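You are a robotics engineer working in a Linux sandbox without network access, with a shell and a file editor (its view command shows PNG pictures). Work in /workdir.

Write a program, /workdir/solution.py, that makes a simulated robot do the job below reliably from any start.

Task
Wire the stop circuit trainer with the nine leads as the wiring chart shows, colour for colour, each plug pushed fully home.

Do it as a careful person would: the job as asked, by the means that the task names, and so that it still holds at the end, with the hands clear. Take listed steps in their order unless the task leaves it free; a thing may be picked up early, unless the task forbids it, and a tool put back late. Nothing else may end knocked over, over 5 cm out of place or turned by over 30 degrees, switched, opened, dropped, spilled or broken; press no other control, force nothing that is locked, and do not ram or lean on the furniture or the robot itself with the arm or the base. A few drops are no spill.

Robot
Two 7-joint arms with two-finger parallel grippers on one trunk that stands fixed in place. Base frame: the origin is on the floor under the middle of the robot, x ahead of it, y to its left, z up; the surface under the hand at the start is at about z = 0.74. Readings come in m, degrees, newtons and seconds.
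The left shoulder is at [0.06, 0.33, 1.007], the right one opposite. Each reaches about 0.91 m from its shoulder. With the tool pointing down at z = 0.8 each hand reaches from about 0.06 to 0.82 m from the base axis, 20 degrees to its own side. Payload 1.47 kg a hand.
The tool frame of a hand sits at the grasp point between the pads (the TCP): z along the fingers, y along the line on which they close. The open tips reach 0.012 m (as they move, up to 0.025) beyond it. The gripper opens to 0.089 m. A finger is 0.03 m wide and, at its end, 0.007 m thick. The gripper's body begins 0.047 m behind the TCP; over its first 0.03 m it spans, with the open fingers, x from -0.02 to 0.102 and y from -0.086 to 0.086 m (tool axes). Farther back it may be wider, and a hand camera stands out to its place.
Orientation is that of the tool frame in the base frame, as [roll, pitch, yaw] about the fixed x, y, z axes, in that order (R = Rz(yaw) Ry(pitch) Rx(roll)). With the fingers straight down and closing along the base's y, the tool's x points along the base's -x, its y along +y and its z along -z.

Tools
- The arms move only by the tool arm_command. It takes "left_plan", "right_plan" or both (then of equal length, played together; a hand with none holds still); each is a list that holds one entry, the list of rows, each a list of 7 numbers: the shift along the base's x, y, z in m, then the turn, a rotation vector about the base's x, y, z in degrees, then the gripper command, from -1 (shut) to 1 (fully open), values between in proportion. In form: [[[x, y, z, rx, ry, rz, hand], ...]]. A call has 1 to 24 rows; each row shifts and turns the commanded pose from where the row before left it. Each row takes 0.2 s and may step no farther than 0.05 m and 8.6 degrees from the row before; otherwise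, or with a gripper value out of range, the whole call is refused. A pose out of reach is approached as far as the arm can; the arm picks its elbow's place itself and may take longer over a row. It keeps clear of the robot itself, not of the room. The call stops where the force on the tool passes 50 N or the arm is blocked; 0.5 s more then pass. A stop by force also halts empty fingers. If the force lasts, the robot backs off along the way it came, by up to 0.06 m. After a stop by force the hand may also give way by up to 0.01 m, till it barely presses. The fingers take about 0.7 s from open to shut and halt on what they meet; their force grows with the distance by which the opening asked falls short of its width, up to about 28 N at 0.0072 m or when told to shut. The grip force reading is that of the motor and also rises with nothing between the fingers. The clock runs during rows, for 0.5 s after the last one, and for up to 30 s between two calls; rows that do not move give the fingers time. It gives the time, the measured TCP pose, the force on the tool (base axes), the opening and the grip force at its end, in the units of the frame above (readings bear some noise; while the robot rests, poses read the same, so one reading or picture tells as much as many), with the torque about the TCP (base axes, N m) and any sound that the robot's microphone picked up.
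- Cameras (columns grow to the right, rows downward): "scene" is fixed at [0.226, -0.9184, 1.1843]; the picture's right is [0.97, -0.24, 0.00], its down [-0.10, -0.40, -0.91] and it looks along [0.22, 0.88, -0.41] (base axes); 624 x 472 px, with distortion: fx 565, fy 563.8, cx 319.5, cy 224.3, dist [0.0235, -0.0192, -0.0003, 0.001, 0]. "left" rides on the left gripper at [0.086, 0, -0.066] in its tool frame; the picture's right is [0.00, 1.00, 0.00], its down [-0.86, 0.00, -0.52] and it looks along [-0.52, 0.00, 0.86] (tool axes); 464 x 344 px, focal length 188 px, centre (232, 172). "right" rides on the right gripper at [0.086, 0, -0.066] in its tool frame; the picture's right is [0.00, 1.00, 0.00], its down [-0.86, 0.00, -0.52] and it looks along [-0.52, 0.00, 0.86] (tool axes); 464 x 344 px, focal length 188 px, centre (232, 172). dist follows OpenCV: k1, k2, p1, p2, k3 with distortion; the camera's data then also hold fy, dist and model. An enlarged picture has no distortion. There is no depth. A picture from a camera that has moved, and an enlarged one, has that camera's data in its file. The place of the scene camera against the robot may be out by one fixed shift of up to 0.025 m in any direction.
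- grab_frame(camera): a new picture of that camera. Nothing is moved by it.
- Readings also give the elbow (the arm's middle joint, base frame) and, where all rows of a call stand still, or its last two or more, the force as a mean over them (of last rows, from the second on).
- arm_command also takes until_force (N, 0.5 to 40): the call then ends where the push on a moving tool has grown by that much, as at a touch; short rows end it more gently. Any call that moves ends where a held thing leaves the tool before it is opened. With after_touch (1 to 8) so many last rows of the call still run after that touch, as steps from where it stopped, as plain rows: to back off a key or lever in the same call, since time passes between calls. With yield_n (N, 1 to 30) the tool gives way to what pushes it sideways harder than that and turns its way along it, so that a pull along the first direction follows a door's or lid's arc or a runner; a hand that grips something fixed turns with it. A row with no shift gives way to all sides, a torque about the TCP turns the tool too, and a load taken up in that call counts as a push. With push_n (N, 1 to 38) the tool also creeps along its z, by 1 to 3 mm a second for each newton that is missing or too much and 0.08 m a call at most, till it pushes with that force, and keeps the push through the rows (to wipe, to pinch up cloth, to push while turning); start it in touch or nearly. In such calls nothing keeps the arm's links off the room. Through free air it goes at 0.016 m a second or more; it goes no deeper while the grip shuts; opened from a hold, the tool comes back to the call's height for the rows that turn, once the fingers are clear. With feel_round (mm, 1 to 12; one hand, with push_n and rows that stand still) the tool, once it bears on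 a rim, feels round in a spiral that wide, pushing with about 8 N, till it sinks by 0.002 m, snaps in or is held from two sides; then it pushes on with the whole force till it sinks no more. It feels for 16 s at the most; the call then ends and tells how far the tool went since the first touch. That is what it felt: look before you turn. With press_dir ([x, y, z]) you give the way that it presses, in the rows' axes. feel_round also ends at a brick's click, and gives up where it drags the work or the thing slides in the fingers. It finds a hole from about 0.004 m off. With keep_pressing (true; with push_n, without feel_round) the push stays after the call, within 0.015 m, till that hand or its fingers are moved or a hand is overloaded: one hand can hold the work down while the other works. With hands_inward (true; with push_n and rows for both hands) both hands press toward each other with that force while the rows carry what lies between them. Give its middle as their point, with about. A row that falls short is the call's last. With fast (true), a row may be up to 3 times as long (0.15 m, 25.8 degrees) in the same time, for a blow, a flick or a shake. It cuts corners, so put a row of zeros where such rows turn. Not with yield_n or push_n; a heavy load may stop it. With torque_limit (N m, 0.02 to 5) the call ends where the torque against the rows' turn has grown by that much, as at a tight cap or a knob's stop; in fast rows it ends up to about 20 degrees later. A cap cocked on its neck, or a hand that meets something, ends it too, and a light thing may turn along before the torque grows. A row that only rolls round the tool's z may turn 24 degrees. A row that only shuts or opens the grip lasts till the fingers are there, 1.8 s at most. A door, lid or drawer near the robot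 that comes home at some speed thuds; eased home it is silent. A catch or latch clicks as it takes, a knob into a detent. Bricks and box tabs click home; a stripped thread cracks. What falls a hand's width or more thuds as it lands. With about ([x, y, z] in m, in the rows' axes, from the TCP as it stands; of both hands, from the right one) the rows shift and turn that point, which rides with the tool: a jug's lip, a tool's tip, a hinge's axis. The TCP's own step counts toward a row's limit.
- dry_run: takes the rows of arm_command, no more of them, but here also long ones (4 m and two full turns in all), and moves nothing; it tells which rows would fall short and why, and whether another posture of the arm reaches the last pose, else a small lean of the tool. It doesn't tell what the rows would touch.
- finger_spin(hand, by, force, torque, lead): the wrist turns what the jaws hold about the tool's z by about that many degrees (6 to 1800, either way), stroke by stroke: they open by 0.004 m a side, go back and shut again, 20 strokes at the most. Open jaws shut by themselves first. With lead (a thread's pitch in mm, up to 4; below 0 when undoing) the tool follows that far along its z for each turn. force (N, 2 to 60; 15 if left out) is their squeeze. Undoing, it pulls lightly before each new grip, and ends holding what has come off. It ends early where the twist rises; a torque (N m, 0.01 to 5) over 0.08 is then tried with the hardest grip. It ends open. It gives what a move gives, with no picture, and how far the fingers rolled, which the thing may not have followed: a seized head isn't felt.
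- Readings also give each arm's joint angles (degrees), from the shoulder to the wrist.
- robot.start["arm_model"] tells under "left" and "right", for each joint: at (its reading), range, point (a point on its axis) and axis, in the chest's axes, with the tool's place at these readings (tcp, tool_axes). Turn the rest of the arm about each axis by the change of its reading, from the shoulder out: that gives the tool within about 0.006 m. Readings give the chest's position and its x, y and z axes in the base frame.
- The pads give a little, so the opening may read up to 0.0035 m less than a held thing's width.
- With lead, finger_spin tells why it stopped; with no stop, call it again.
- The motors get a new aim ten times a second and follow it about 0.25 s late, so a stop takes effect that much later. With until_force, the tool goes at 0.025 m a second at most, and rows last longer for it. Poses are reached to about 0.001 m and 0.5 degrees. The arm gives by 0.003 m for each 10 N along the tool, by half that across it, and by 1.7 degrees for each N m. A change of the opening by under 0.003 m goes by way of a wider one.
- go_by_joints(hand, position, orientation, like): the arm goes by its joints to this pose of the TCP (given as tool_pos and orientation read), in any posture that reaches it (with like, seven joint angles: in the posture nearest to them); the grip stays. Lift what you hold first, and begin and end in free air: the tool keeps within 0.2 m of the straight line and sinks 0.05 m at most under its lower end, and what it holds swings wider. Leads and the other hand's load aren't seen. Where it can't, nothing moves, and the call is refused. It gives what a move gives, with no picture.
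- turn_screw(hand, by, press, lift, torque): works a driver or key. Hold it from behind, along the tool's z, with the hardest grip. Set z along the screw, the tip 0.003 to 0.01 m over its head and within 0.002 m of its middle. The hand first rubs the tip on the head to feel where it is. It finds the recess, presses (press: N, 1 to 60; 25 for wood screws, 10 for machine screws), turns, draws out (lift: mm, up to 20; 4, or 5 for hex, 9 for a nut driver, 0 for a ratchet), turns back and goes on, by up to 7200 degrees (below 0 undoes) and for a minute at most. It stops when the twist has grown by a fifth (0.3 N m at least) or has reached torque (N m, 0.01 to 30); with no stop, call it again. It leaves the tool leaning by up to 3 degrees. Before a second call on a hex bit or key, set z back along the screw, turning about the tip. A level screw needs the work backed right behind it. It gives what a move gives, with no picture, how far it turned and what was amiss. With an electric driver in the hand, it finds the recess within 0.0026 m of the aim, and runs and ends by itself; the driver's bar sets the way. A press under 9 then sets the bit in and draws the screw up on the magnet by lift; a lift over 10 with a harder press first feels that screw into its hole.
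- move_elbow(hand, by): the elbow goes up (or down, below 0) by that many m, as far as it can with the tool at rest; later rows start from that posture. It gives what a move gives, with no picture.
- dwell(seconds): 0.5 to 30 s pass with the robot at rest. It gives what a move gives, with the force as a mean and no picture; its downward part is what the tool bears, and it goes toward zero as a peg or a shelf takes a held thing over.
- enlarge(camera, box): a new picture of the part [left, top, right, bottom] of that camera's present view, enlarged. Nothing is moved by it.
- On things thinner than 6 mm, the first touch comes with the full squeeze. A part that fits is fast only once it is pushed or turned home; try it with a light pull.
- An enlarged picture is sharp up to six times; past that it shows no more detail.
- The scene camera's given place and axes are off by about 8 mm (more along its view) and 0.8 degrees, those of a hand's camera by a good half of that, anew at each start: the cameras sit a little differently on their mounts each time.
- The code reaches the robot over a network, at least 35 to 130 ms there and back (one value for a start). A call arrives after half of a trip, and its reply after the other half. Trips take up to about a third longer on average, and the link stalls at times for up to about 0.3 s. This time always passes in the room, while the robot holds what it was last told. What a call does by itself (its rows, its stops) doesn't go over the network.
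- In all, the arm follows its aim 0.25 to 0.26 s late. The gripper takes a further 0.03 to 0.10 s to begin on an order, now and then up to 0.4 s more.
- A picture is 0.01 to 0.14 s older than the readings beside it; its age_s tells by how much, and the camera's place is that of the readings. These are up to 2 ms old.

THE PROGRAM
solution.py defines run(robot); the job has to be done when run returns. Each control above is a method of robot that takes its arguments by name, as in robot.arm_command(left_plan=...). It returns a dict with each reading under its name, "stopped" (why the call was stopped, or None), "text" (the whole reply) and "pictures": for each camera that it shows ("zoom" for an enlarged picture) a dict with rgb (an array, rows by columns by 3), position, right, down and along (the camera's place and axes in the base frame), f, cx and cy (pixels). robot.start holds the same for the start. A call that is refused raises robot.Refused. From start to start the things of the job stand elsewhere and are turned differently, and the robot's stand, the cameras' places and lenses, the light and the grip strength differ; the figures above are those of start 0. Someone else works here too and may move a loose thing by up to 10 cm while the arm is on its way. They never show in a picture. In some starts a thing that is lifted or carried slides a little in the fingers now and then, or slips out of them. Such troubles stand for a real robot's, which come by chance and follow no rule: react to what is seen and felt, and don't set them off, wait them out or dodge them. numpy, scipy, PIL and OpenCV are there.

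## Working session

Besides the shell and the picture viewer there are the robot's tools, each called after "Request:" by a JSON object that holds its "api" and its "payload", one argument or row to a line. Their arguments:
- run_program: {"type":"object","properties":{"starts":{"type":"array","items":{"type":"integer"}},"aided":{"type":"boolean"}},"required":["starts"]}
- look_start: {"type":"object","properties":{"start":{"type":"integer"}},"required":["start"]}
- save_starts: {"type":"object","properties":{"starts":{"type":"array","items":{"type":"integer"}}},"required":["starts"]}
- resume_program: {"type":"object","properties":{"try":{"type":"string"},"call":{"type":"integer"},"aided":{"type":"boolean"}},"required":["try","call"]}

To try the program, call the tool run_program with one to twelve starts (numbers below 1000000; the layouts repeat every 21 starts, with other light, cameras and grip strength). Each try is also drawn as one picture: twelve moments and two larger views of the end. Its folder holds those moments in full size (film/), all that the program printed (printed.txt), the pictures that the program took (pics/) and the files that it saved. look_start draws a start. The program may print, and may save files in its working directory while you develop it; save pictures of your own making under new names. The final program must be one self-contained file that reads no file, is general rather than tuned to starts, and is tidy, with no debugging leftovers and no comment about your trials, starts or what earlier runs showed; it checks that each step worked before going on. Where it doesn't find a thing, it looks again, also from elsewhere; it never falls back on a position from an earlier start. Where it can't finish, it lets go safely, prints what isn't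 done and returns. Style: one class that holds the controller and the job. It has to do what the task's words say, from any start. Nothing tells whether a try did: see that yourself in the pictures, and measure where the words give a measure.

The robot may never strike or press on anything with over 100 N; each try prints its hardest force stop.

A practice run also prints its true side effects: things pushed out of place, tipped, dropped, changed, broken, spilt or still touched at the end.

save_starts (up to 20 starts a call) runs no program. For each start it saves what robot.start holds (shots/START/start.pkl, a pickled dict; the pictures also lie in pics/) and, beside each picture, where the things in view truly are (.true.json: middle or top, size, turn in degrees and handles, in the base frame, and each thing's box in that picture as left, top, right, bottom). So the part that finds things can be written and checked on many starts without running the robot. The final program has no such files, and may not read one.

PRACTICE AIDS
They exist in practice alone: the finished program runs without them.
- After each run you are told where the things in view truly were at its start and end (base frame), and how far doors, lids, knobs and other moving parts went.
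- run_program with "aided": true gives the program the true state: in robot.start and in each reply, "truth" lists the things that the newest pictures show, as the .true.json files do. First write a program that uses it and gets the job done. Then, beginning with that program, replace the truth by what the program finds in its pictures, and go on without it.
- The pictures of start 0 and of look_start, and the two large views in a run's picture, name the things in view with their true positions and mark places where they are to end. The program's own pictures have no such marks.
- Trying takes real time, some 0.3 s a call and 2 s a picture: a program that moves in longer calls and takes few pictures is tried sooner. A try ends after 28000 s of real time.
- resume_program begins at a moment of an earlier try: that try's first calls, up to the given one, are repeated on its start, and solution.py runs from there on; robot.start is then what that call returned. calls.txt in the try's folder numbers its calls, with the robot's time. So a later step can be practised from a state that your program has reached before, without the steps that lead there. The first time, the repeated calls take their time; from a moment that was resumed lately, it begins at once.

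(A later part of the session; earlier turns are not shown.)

View /workdir/pics/a.png

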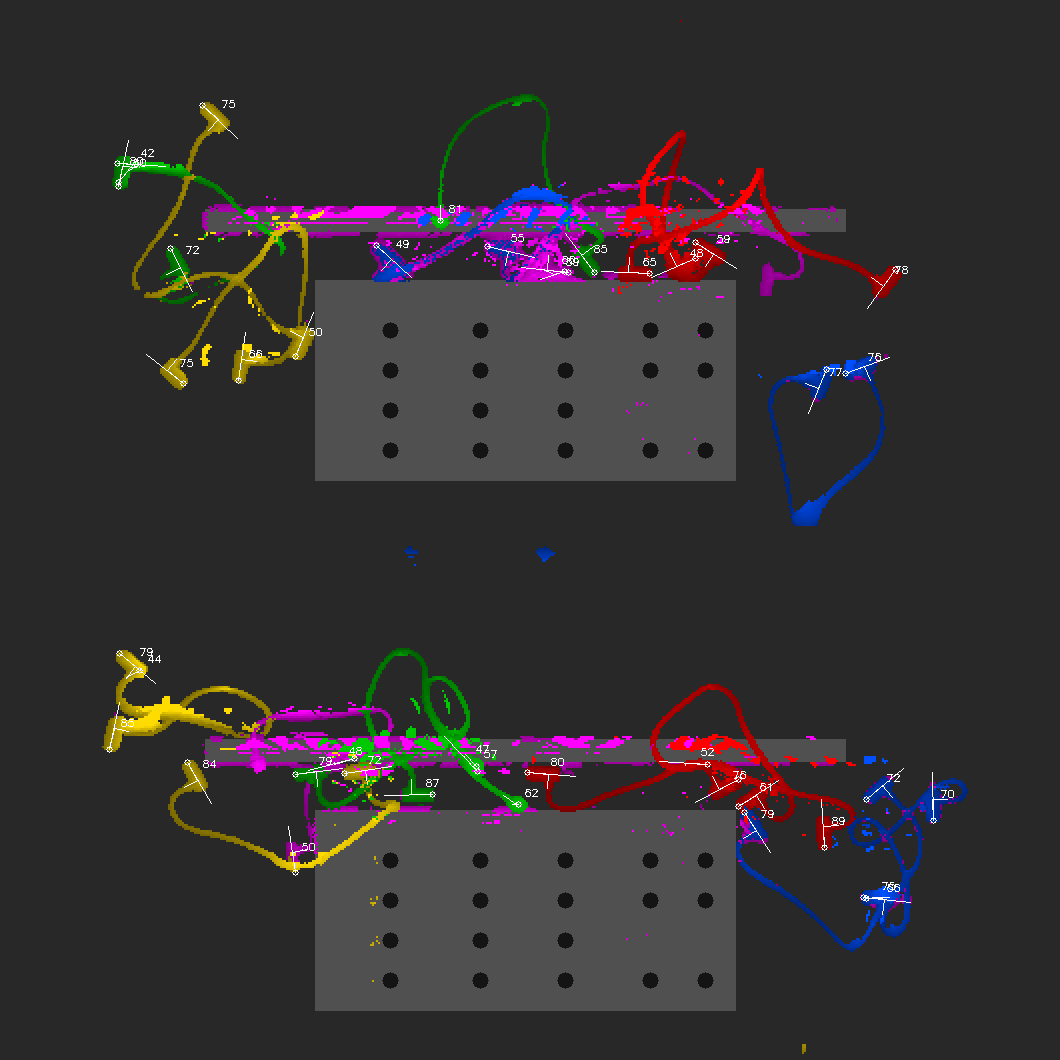

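View /workdir/pics/b.png

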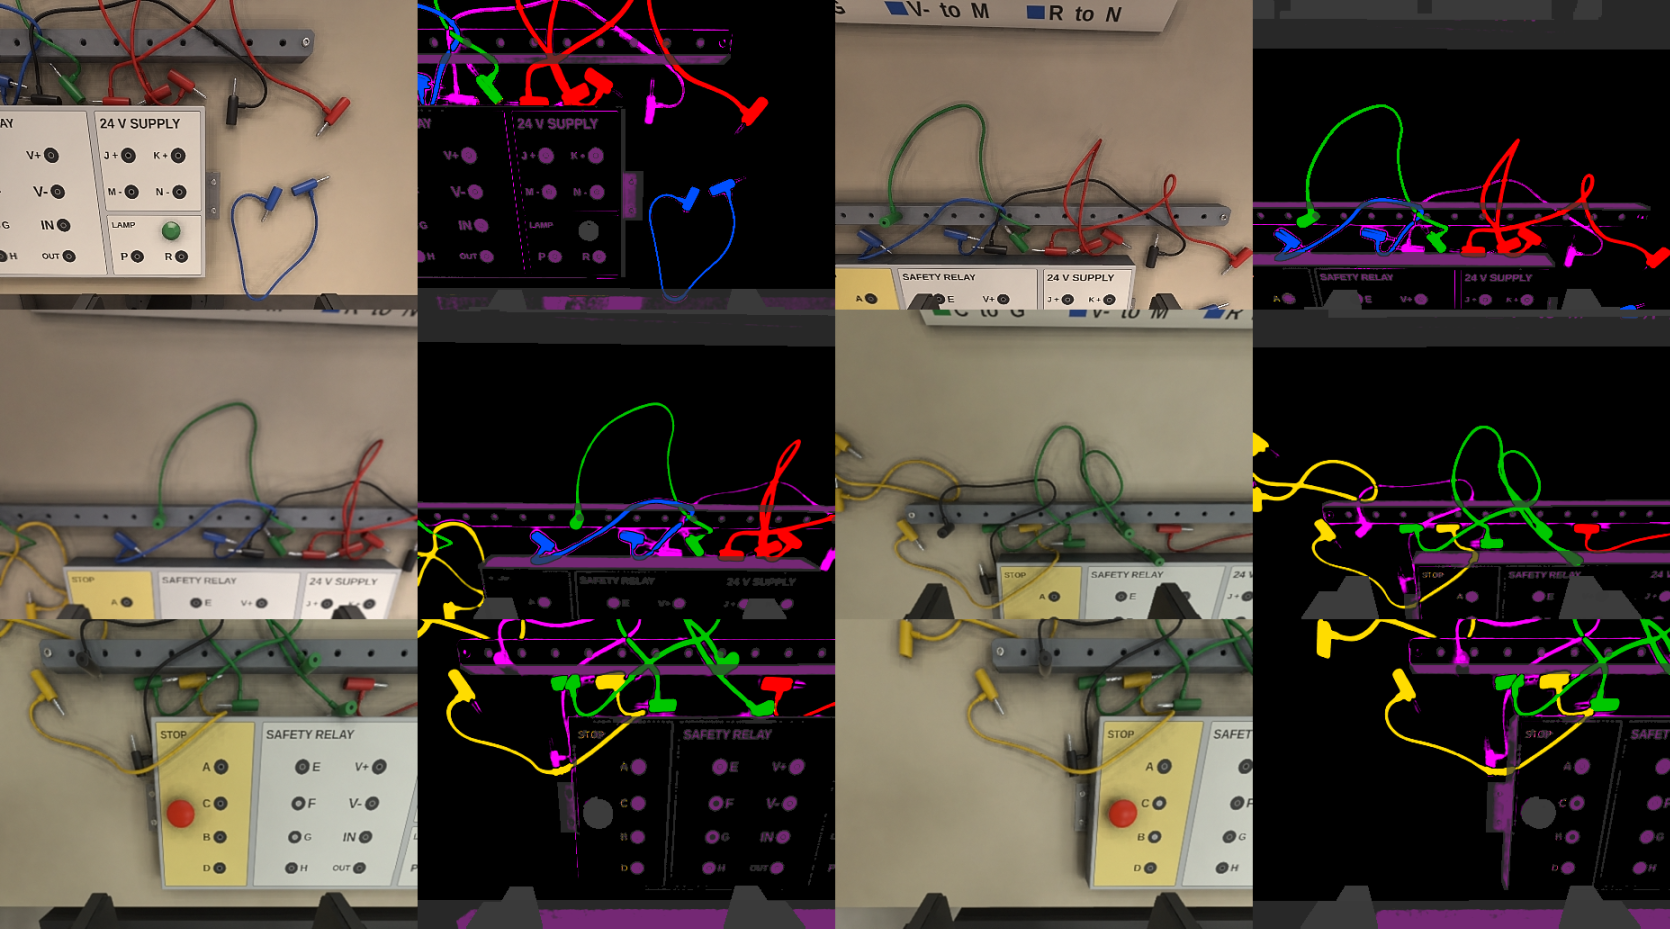

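```bash
cd /workdir; ls; ls dev; wc -l dev/*.py
```

```text
dev
pics
runs
shots
solution.py
start0
__pycache__
core.py
dbg.py
ex.py
geo.py
kin.py
mont.py
mosaic.py
see.py
show.py
t_a.py
t_b.py
t_c.py
vis.py
  447 dev/core.py
   40 dev/dbg.py
   31 dev/ex.py
    9 dev/geo.py
   27 dev/kin.py
   11 dev/mont.py
   11 dev/mosaic.py
  315 dev/see.py
    9 dev/show.py
    6 dev/t_a.py
   27 dev/t_b.py
   14 dev/t_c.py
   29 dev/vis.py
  976 total
```

```bash
cd /workdir; cat dev/core.py
```

```text
import cv2
import numpy as np
from scipy import ndimage, optimize
from scipy.spatial.transform import Rotation

cv2.setNumThreads(1)


class Core:
    HANDS = ("left", "right")
    SOCKETS = {
        "A": (0, 90), "C": (-40, 90), "B": (-80, 90), "D": (-120, 90),
        "E": (0, 0), "F": (-40, 0), "G": (-80, 0), "H": (-120, 0),
        "V+": (0, -85), "V-": (-40, -85), "IN": (-80, -85), "OUT": (-120, -85),
        "J": (0, -170), "M": (-40, -170), "P": (-120, -170),
        "K": (0, -225), "N": (-40, -225), "R": (-120, -225)}
    FACE = 0.0347
    RING = 0.00825
    WALL = 0.55
    EYE = np.array([0.0862, 0.0, -0.0658])
    EYE_TILT = 31.15
    SPAN = 0.089

    def __init__(self, robot):
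        self.robot = robot
        self.reading = robot.start
        self.model = robot.start["arm_model"]
        self.chest = np.array(robot.start["chest position"]), np.array(robot.start["chest axes"]).T
        self.sockets = {n: np.array([x / 1000, y / 1000, self.FACE]) for n, (x, y) in self.SOCKETS.items()}
        self.mount = {h: np.zeros(9) for h in self.HANDS}
        self.bias = {h: np.zeros(3) for h in self.HANDS}
        self.opening = {h: self.SPAN for h in self.HANDS}
        self.aim = {h: self.measured(h) for h in self.HANDS}
        self.wall = np.inf
        self.set_frame([0.0, 0.0, 0.74, 0.0])

    def note(self, *words):
        pass

    # ------------------------------------------------------------ frames and poses

    @staticmethod
    def unit(v):
        v = np.asarray(v, float)
        return v / (np.linalg.norm(v, axis=-1, keepdims=True) + 1e-12)

    @staticmethod
    def heading(yaw):
        return np.stack([np.cos(np.radians(yaw)), np.sin(np.radians(yaw)), np.zeros_like(yaw, float)], -1)

    @staticmethod
    def bearing(v):
        v = np.asarray(v)
        return np.degrees(np.arctan2(v[..., 1], v[..., 0]))

    @staticmethod
    def wrap(angle):
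        return (angle + 180) % 360 - 180

    @staticmethod
    def axes(pose):
        """Tool axes of a pose (x, y, z, yaw of the camera's side, its lift, roll)."""
        angles = np.asarray(pose, float)[..., 3:] * [1, -1, 1] + [0, 0, 180]
        return Rotation.from_euler("ZYX", angles, degrees=True).as_matrix()

    def set_frame(self, frame):
        """Work in the bench's frame: on the table under socket E, x toward the chart."""
        self.frame = np.array(frame, float)
        self.origin, self.turn = self.frame[:3], Rotation.from_euler("z", frame[3]).as_matrix()
        place, turn = self.turn.T @ (self.chest[0] - self.origin), self.turn.T @ self.chest[1]
        self.arms = {}
        for hand, m in self.model.items():
            axis = self.unit(m["axis"]) @ turn.T
            skew = np.array([np.cross(np.eye(3), a) for a in axis])
            self.arms[hand] = dict(
                at=np.radians(m["at"]), range=np.radians(m["range"]), point=np.array(m["point"]) @ turn.T + place,
                axis=axis, skew=skew, skew2=skew @ skew, tcp=turn @ m["tcp"] + place,
                tool=turn @ np.array(m["tool_axes"]).T)

    def measured(self, hand):
        turn = Rotation.from_euler("xyz", self.reading[hand + "_orientation"], degrees=True)
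        return np.array(self.reading[hand + "_tool_pos"], float), turn.as_matrix()

    def to_pose(self, hand, place, turn):
        yaw, tilt, roll = Rotation.from_matrix(self.turn.T @ turn).as_euler("ZYX", degrees=True)
        return np.r_[self.turn.T @ (place + self.bias[hand] - self.origin), yaw, -tilt, self.wrap(roll - 180)]

    def pose(self, hand):
        return self.to_pose(hand, *self.measured(hand))

    def aimed(self, hand):
        return self.to_pose(hand, *self.aim[hand])

    def joints(self, hand):
        return np.radians(self.reading[hand + "_joint angles"])

    def width(self, hand):
        return self.reading[hand + "_grip_width"]

    def force(self, hand):
        return self.turn.T @ self.reading[hand + "_wrist_force"]

    def other(self, hand):
        return self.HANDS[1 - self.HANDS.index(hand)]

    # ------------------------------------------------------------ kinematics

    def forward(self, hand, q):
        arm, n = self.arms[hand], len(q)
        turn, shift = np.broadcast_to(np.eye(3), (n, 3, 3)), np.zeros((n, 3))
        points, axes = np.empty((n, 7, 3)), np.empty((n, 7, 3))
        d = (q - arm["at"])[..., None, None]
        steps = np.eye(3) + np.sin(d) * arm["skew"] + (1 - np.cos(d)) * arm["skew2"]
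        for j in range(7):
            points[:, j], axes[:, j] = turn @ arm["point"][j] + shift, turn @ arm["axis"][j]
            turn = turn @ steps[:, j]
            shift = points[:, j] - turn @ arm["point"][j]
        return turn @ arm["tcp"] + shift, turn @ arm["tool"], points, axes

    def inverse(self, hand, place, turn, q, rounds, weight=np.ones(7)):
        """Least-motion steps toward the poses, as the arm's own controller takes them."""
        low, high = self.arms[hand]["range"].T
        for k in range(rounds + 1):
            p, r, points, axes = self.forward(hand, q)
            miss = np.hstack([place - p, np.cross(r, turn, axis=1).sum(2) / 2])
            if k == rounds:
                return q, np.linalg.norm(miss, axis=1) + (3 - (r * turn).sum((1, 2)) > 0.5)
            jac = np.concatenate([np.cross(axes, p[:, None] - points), axes], 2) * weight[:, None]
            step = weight * (jac @ np.linalg.solve(jac.swapaxes(1, 2) @ jac + 1e-4 * np.eye(6), miss[..., None]))[..., 0]
            q = np.clip(q + step / np.maximum(1, np.abs(step).max(1, keepdims=True) / 0.4), low, high)

    def balls(self, hand, q):
        """The arm and the gripper's body as balls: centres (n, m, 3) and radii."""
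        tcp, tool, p, a = self.forward(hand, q)
        side = a[:, 3] * 0.06 * np.sign(np.cross(p[:, 3] - p[:, 1], p[:, 5] - p[:, 3]) * a[:, 3]).sum(1, keepdims=True).clip(-1, 1)
        mix = lambda i, j, t: p[:, i] * (1 - t) + p[:, j] * t
        parts = [(mix(1, 3, 0.5), 0.065), (p[:, 3], 0.06), (p[:, 3] + side, 0.06), (p[:, 3] - side, 0.05),
                 (mix(3, 5, 0.33), 0.085), (mix(3, 5, 0.66), 0.07), (p[:, 5], 0.085), (p[:, 6], 0.055)]
        parts += [(tcp + tool @ c, r) for c, r in (
            ((0, 0, -0.12), 0.05), ((0, 0.03, -0.07), 0.03), ((0, -0.03, -0.07), 0.03), ((0.088, 0, -0.075), 0.026))]
        return np.stack([c for c, _ in parts], 1), np.array([r for _, r in parts])

    def room_gap(self, points):
        """Distance of points from the table, the wall and the chart."""
        x, y, z = np.moveaxis(points, -1, 0)
        return np.minimum(np.minimum(z, self.wall - y), self.chart_gap(points))

    def chart_gap(self, points):
        if not np.isfinite(self.wall):
            return np.full(points.shape[:-1], np.inf)
        return (0.30 - points[..., 0]) * 0.9 + points[..., 2] * 0.42

    def strain(self, hand, q, beside=True):
        """How awkward postures are; 1 and more is not to be used."""
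        low, high = self.arms[hand]["range"].T
        centres, radii = self.balls(hand, q)
        gap = (self.room_gap(centres) - radii).min(1)
        if beside:
            theirs, sizes = self.balls(self.other(hand), self.joints(self.other(hand))[None])
            apart = np.linalg.norm(centres[:, :, None] - theirs[0], axis=3) - radii[:, None] - sizes
            gap = np.minimum(gap, apart.min((1, 2)) - 0.02)
        slack = np.degrees(np.minimum(q - low, high - q))
        worst = np.stack([(0.035 - gap) / 0.03, (45 - slack[:, [0, 1, 2, 4, 6]].min(1)) / 30,
                          (20 - slack[:, 3]) / 12, (22 - np.degrees(q[:, 5])) / 14, (55 - np.degrees(q[:, 3])) / 20])
        return worst.max(0).clip(0)

    def postures(self, hand, poses, beside=True):
        """The least awkward posture for each pose, and its strain."""
        poses, arm = np.atleast_2d(poses), self.arms[hand]
        swings = np.radians([0, -25, 25, -55, 55])
        many = np.repeat(poses, len(swings), 0)
        swing = np.tile(swings, len(poses))
        away = self.bearing(many[:, :3] - arm["point"][0])
        q = np.zeros((len(many), 7)) + np.radians([0, 5, 0, 120, 0, 55, 0])
        q[:, 0] = np.radians(away + np.degrees(self.frame[3])) * arm["axis"][0, 2]
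        _, tool, _, axes = self.forward(hand, q)
        q[:, 6] = np.radians(self.wrap(many[:, 3] - self.bearing(tool[:, :, 0])) * np.sign(axes[:, 6, 2])).clip(-2.8, 2.8)
        q[:, 0], q[:, 2] = q[:, 0] - swing, swing
        q, miss = self.inverse(hand, many[:, :3], self.axes(many), q, 14, np.array([1.0, 1, 0, 1, 1, 1, 1]))
        strain = self.strain(hand, q, beside) + 9 * (miss > 0.002)
        best = (strain + 0.15 * np.abs(swing)).reshape(len(poses), -1).argmin(1) + len(swings) * np.arange(len(poses))
        return q[best], strain[best]

    def follow(self, hand, q, paths, beside=True):
        """Play paths (n, k, 6) from postures q; gives the last postures and the worst strain."""
        worst = np.zeros(len(paths))
        for a, b in zip(paths.swapaxes(0, 1)[:-1], paths.swapaxes(0, 1)[1:]):
            n = int(np.ceil(max(np.abs(b - a)[:, :3].max() / 0.06, np.abs(b - a)[:, 3:].max() / 15, 1)))
            for k in range(1, n + 1):
                pose = a + (b - a) * k / n
                q, miss = self.inverse(hand, pose[:, :3], self.axes(pose), q, 3)
                worst = np.maximum(worst, self.strain(hand, q, beside) + 9 * (miss > 0.004))
        return q, worst

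    def route(self, hand, poses):
        """The poses with the whole turns of yaw that the arm follows best from here, and the strain."""
        here, poses = self.aimed(hand), np.array(poses, float).reshape(-1, 6)
        poses[:, 3] += here[3] + self.wrap(poses[0, 3] - here[3]) - poses[0, 3]
        round_ = poses - np.array([0, 0, 0, 360, 0, 0]) * np.sign(poses[0, 3] - here[3])
        options = [poses] + [round_] * bool(abs(poses[0, 3] - here[3]) > 50)
        paths = np.array([np.vstack([here, p]) for p in options])
        q = self.joints(hand)[None]
        strain = self.follow(hand, np.repeat(q, len(paths), 0), paths)[1]
        best = int(np.argmin(strain + 0.3 * np.arange(len(paths))))
        return options[best], strain[best]

    # ------------------------------------------------------------ motion

    def command(self, hand, rows, **options):
        self.reading = self.robot.arm_command(**{hand + "_plan": [rows]}, **options)
        place, turn = self.aim[hand]
        for row in rows:
            place, turn = place + row[:3], Rotation.from_rotvec(row[3:6], degrees=True).as_matrix() @ turn
        cut = bool(self.reading["stopped"]) or "out of reach" in self.reading["text"]
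        self.aim[hand] = self.measured(hand) if cut else (place, turn)
        return not cut

    def move(self, hand, poses=(), opening=None, step=0.045, turn=8.0, rest=0, **options):
        """Straight moves through the poses; false if they were cut short."""
        if opening is not None:
            self.opening[hand] = opening
        grip = float(np.clip(2 * self.opening[hand] / self.SPAN - 1, -1, 1))
        last, rows = self.aimed(hand), []
        poses = np.array(poses, float).reshape(-1, 6)
        if len(poses):
            last[3] += 360 * np.round((poses[0, 3] - last[3]) / 360) * (not options.pop("unwound", False))
        for pose in poses:
            n = int(np.ceil(max(np.linalg.norm((pose - last)[:3]) / step, np.linalg.norm((pose - last)[3:]) / turn, 1)))
            turns = Rotation.from_matrix(self.turn @ self.axes(np.linspace(last, pose, n + 1)))
            for spin in (turns[1:] * turns[:-1].inv()).as_rotvec(degrees=True):
                scale = min(1.0, 8.55 / (np.linalg.norm(spin) + 1e-9))
                rows.append([*(self.turn @ (pose - last)[:3] / n).tolist(), *(spin * scale).tolist(), grip])
            last = pose
        rows += [[0.0] * 6 + [grip]] * (rest or not rows)
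        return all(self.command(hand, rows[k:k + 24], **options) for k in range(0, len(rows), 24))

    def travel(self, hand, poses, **options):
        """A move that is checked against the arm's limits and the room first."""
        poses, strain = self.route(hand, poses)
        return strain < 1 and self.move(hand, poses, unwound=True, **options)

    def jump(self, hand, pose, q=None):
        """Go by the joints to a fresh posture, through free air."""
        if q is None:
            (q,), (strain,) = self.postures(hand, pose)
            if strain >= 1:
                return False
        place = self.turn @ pose[:3] + self.origin - self.bias[hand]
        turn = Rotation.from_matrix(self.turn @ self.axes(pose))
        try:
            self.reading = self.robot.go_by_joints(
                hand=hand, position=place.tolist(), orientation=turn.as_euler("xyz", degrees=True).tolist(),
                like=np.degrees(q).tolist())
        except self.robot.Refused as refusal:
            self.note("jump refused", refusal)
            return False
        stopped = self.reading["stopped"]
        self.aim[hand] = self.measured(hand) if stopped else (place, turn.as_matrix())
        return not stopped

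    def reach(self, hand, pose, q=None):
        """Bring the empty hand to a pose in free air, in a good posture."""
        pose = np.array(pose, float)
        if q is None:
            (q,), (strain,) = self.postures(hand, pose)
            if strain >= 1:
                return False
        poses, strain = self.route(hand, pose)
        now = self.joints(hand)
        end = self.follow(hand, now[None], np.vstack([self.aimed(hand), poses])[None])[0][0]
        if strain < 0.8 and np.abs(end - q).max() < 0.6:
            return self.move(hand, poses, unwound=True)
        between = np.linspace(now, q, 12)
        centres, radii = self.balls(hand, between)
        lowest = self.forward(hand, between)[0][:, 2].min()
        if (self.room_gap(centres) - radii)[1:].min() > 0.005 and lowest > min(0.11, pose[2], self.pose(hand)[2]) - 0.01:
            if self.jump(hand, pose, q):
                return True
        return strain < 1 and self.move(hand, poses, unwound=True)

    # ------------------------------------------------------------ cameras

    def eye_pose(self, eye, yaw, tilt):
        """The pose that puts the camera at eye."""
        pose = np.array([0, 0, 0, yaw, tilt, 0], float)
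        pose[:3] = eye - self.axes(pose) @ self.EYE
        return pose

    def camera(self, view):
        """Place and axes (rows: right, down, along) of a view's camera, as calibrated."""
        axes, mount = np.array([view["right"], view["down"], view["along"]]), self.mount[view["hand"]]
        place = view["position"] + mount[:3] @ axes + mount[6:]
        return self.turn.T @ (place - self.origin), Rotation.from_rotvec(mount[3:6]).as_matrix() @ axes @ self.turn

    def matrix(self, view):
        place, axes = self.camera(view)
        lens = np.array([[view["f"], 0, view["cx"] - 0.5], [0, view["f"], view["cy"] - 0.5], [0, 0, 1]])
        return lens @ np.c_[axes, -axes @ place]

    def project(self, view, points):
        m = self.matrix(view)
        p = np.asarray(points) @ m[:, :3].T + m[:, 3]
        return p[..., :2] / np.maximum(p[..., 2:], 1e-3)

    def picture(self, hand, box):
        """An enlarged picture of a part of the hand camera's view."""
        view = dict(self.robot.enlarge(camera=hand, box=[int(round(b)) for b in box])["pictures"]["zoom"])
        view.update(hand=hand, tool=self.measured(hand), width=self.width(hand))
        return view

    def look(self, hand, point, span):
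        """A picture about span wide of what lies round the point."""
        lens, pose = self.lens[hand], self.pose(hand)
        tilt = np.radians(self.EYE_TILT)
        axes = np.array([[0, 1, 0], [-np.cos(tilt), 0, -np.sin(tilt)], [-np.sin(tilt), 0, np.cos(tilt)]])
        seen = axes @ ((point - pose[:3]) @ self.axes(pose) - self.EYE) - self.mount[hand][:3]
        size = 2 * np.array([lens["cx"], lens["cy"]])
        half = size / 2 * np.clip(lens["f"] * span / seen[2] / size[0], 1 / 6, 1)
        middle = np.clip(size / 2 + lens["f"] * seen[:2] / seen[2], half, size - half)
        return self.picture(hand, np.r_[middle - half, middle + half])

    def flatten(self, view, image, z, corner, shape, pitch):
        """What the view shows of a level plane; rows run along x and columns along y."""
        plane = np.array([[0, pitch, corner[0]], [pitch, 0, corner[1]], [0, 0, z], [0, 0, 1]])
        return cv2.warpPerspective(image, self.matrix(view) @ plane, (shape[1], shape[0]),
                                   flags=cv2.INTER_LINEAR | cv2.WARP_INVERSE_MAP)

    @staticmethod
    def sample(image, pixels):
        flat = pixels.reshape(-1, 2)
        values = ndimage.map_coordinates(image, [flat[:, 1], flat[:, 0]], output=np.float32, order=1, cval=np.nan)
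        return values.reshape(pixels.shape[:-1])

    # ------------------------------------------------------------ the trainer

    def find_trainer(self, views):
        """Match the pattern of sockets to the dark rings in the views, and set the frame by it."""
        pitch, corner, shape = 0.002, np.array([0.1, -0.7]), (330, 700)
        offsets = np.array(list(self.sockets.values()))[:, :2]
        radius = np.hypot(*np.mgrid[-8:9, -8:9]) * pitch
        inner, outer = (np.exp(-((radius - r) / 0.0015) ** 2) for r in (0.005, 0.0115))
        rings = np.zeros(shape, np.float32)
        for view in views:
            grey = self.flatten(view, view["rgb"][..., 1].astype(np.float32), self.FACE, corner, shape, pitch)
            dark, light = (cv2.filter2D(grey, -1, k / k.sum()) for k in (inner, outer))
            dullest = cv2.erode(cv2.blur(grey, (2, 2)), (np.abs(radius - 0.012) < 0.001).astype(np.uint8))
            rings = np.maximum(rings, np.clip((light - dark) / (light + 20), 0, 0.4) * (dullest > 0.3 * light))
        rings = cv2.GaussianBlur(cv2.dilate(rings, np.ones((3, 3))), (0, 0), 1)
        padded, best = np.pad(rings, 150), (0,)
        for yaw in np.radians(np.arange(-40, 40.1, 1.25)):
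            cells = np.round(offsets @ [[np.cos(yaw), np.sin(yaw)], [-np.sin(yaw), np.cos(yaw)]] / pitch).astype(int) + 150
            score = sum(padded[i:i + shape[0], j:j + shape[1]] for i, j in cells) / len(cells)
            if score.max() > best[0]:
                best = score.max(), corner + pitch * np.array(np.unravel_index(score.argmax(), shape)), yaw
        self.note("trainer", best)
        if best[0] < 0.2:
            return False
        self.set_frame([*best[1], self.origin[2], best[2]])
        return True

    def ring(self, view, centre, search):
        """The pixel at the middle of the socket's ring that lies near centre, or None."""
        grey = view["rgb"][..., 1]
        spokes = self.heading(np.arange(0, 360, 11.25))
        if search:
            grid = np.mgrid[-search:search:21j, -search:search:21j, 0:1].reshape(3, -1).T + centre
            dark, light = (self.sample(grey, self.project(view, grid[:, None] + r * spokes[::2]))
                           for r in (self.RING - 0.002, self.RING + 0.0015))
            centre = grid[np.argmax(np.nan_to_num(np.sort(light - dark, 1)[:, :12].mean(1)))]
        radii = self.RING + np.linspace(-0.0024, 0.0018, 29)
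        for _ in range(2):
            profile = self.sample(grey, self.project(view, centre + spokes[:, None] * radii[:, None]))
            if np.isnan(profile).any():
                return None
            dark, light = np.median(profile[:, 0]), np.median(profile[:, -1])
            clean = (profile[:, -1] > 0.8 * light) & (profile[:, 0] < dark + 0.25 * (light - dark))
            if clean.sum() < 24 or dark > 0.6 * light:
                return None
            edge = radii[-1] - np.trapezoid(((profile - dark) / (light - dark)).clip(0, 1), radii)
            fit = np.linalg.lstsq(np.c_[spokes[:, :2], np.ones(len(spokes))][clean], edge[clean], rcond=None)[0]
            centre = centre + [fit[0], fit[1], 0]
        return self.project(view, centre)

    def calibrate(self, views, search):
        """Fit the cameras' mounts and the bench's frame to the sockets that the views show."""
        places = np.array(list(self.sockets.values()))
        found = [[(p, self.ring(v, p, search)) for p in places] for v in views]
        found = [(v, np.array([p for p, u in f if u is not None]), np.array([u for _, u in f if u is not None]))
                 for v, f in zip(views, found) if sum(u is not None for _, u in f) >= 3]
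        frame = self.frame.copy()

        def misses(x):
            self.mount = dict(zip(self.HANDS, x[:18].reshape(2, 9)))
            self.origin, self.turn = frame[:3] + x[18:21], Rotation.from_euler("z", frame[3] + x[21]).as_matrix()
            seen = [(self.project(v, p) - u).ravel() * np.linalg.norm(p[0] - self.camera(v)[0]) / v["f"] for v, p, u in found]
            return np.concatenate(seen + [x[:18] * np.tile([0.03] * 3 + [0.015] * 3 + [0.1] * 3, 2)]) * 1000

        fit = optimize.least_squares(misses, np.r_[self.mount["left"], self.mount["right"], np.zeros(4)],
                                     loss="soft_l1", f_scale=0.2, x_scale=0.01)
        error = np.median(np.abs(misses(fit.x)[:-18])) if found else np.inf
        self.set_frame(frame + fit.x[18:])
        for hand in self.HANDS:
            shifts = [v["position"] - v["tool"][1] @ self.EYE - v["tool"][0] for v in views if v["hand"] == hand]
            self.bias[hand] = self.mount[hand][6:] + np.mean(shifts or [np.zeros(3)], 0)
        self.note("calibrated", [len(p) for _, p, _ in found], error, self.frame, self.mount, self.bias)
        return error < 0.4, [v for v, _, _ in found]

    def park(self, hand):
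        """Hold the hand high on its own side, out of the other's way."""
        shoulder = self.arms[hand]["point"][0]
        outward = 1 if hand == "left" else -1
        for swing in (35, 15, 0, -15, -30, -45):
            yaw = outward * swing - np.degrees(self.frame[3])
            pose = np.r_[shoulder[:2] + 0.36 * self.heading(yaw)[:2], 0.42, yaw, 0, 0]
            (q,), (strain,) = self.postures(hand, pose, False)
            if strain < 0.5:
                break
        if np.linalg.norm(self.pose(hand)[:3] - pose[:3]) > 0.02:
            self.reach(hand, pose, q)

    def set_up(self):
        """Find the trainer, then calibrate both hand cameras on its sockets."""
        self.lens = {h: self.robot.start["pictures"][h] for h in self.HANDS}
        views = [dict(self.lens[h], hand=h) for h in self.HANDS]
        for y in (None, self.pose("right")[1], -0.4, -0.15):
            if y is not None and self.reach("right", self.eye_pose([0.36, y, 0.42], 0, 22)):
                views.append(self.picture("right", (0, 0, 464, 344)))
            if self.find_trainer(views):
                break
        else:
            return False
        self.wall, views = self.WALL, []
        middle = np.array([-0.06, -0.07, self.FACE])
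        for hand in self.HANDS:
            self.park(self.other(hand))
            towards = self.bearing(middle - self.arms[hand]["point"][0])
            for yaw, tilt, far in ((0, 15, 0.32), (-110, -18, 0.27), (-55, 25, 0.22), (0, -15, 0.2), (55, 5, 0.2), (110, -18, 0.27)):
                pose = np.array([0, 0, 0, towards + yaw, tilt, 0])
                sight = self.axes(pose) @ [-0.3, 0, 0.954]
                pose = self.eye_pose(middle - far * sight, pose[3], tilt)
                if pose[2] > 0.09 and self.reach(hand, pose):
                    views.append(self.look(hand, middle, 0.36))
                else:
                    self.note("no view", hand, yaw)
            self.calibrate(views, 0.012)
        good, views = self.calibrate(views, 0.003)
        return good
```

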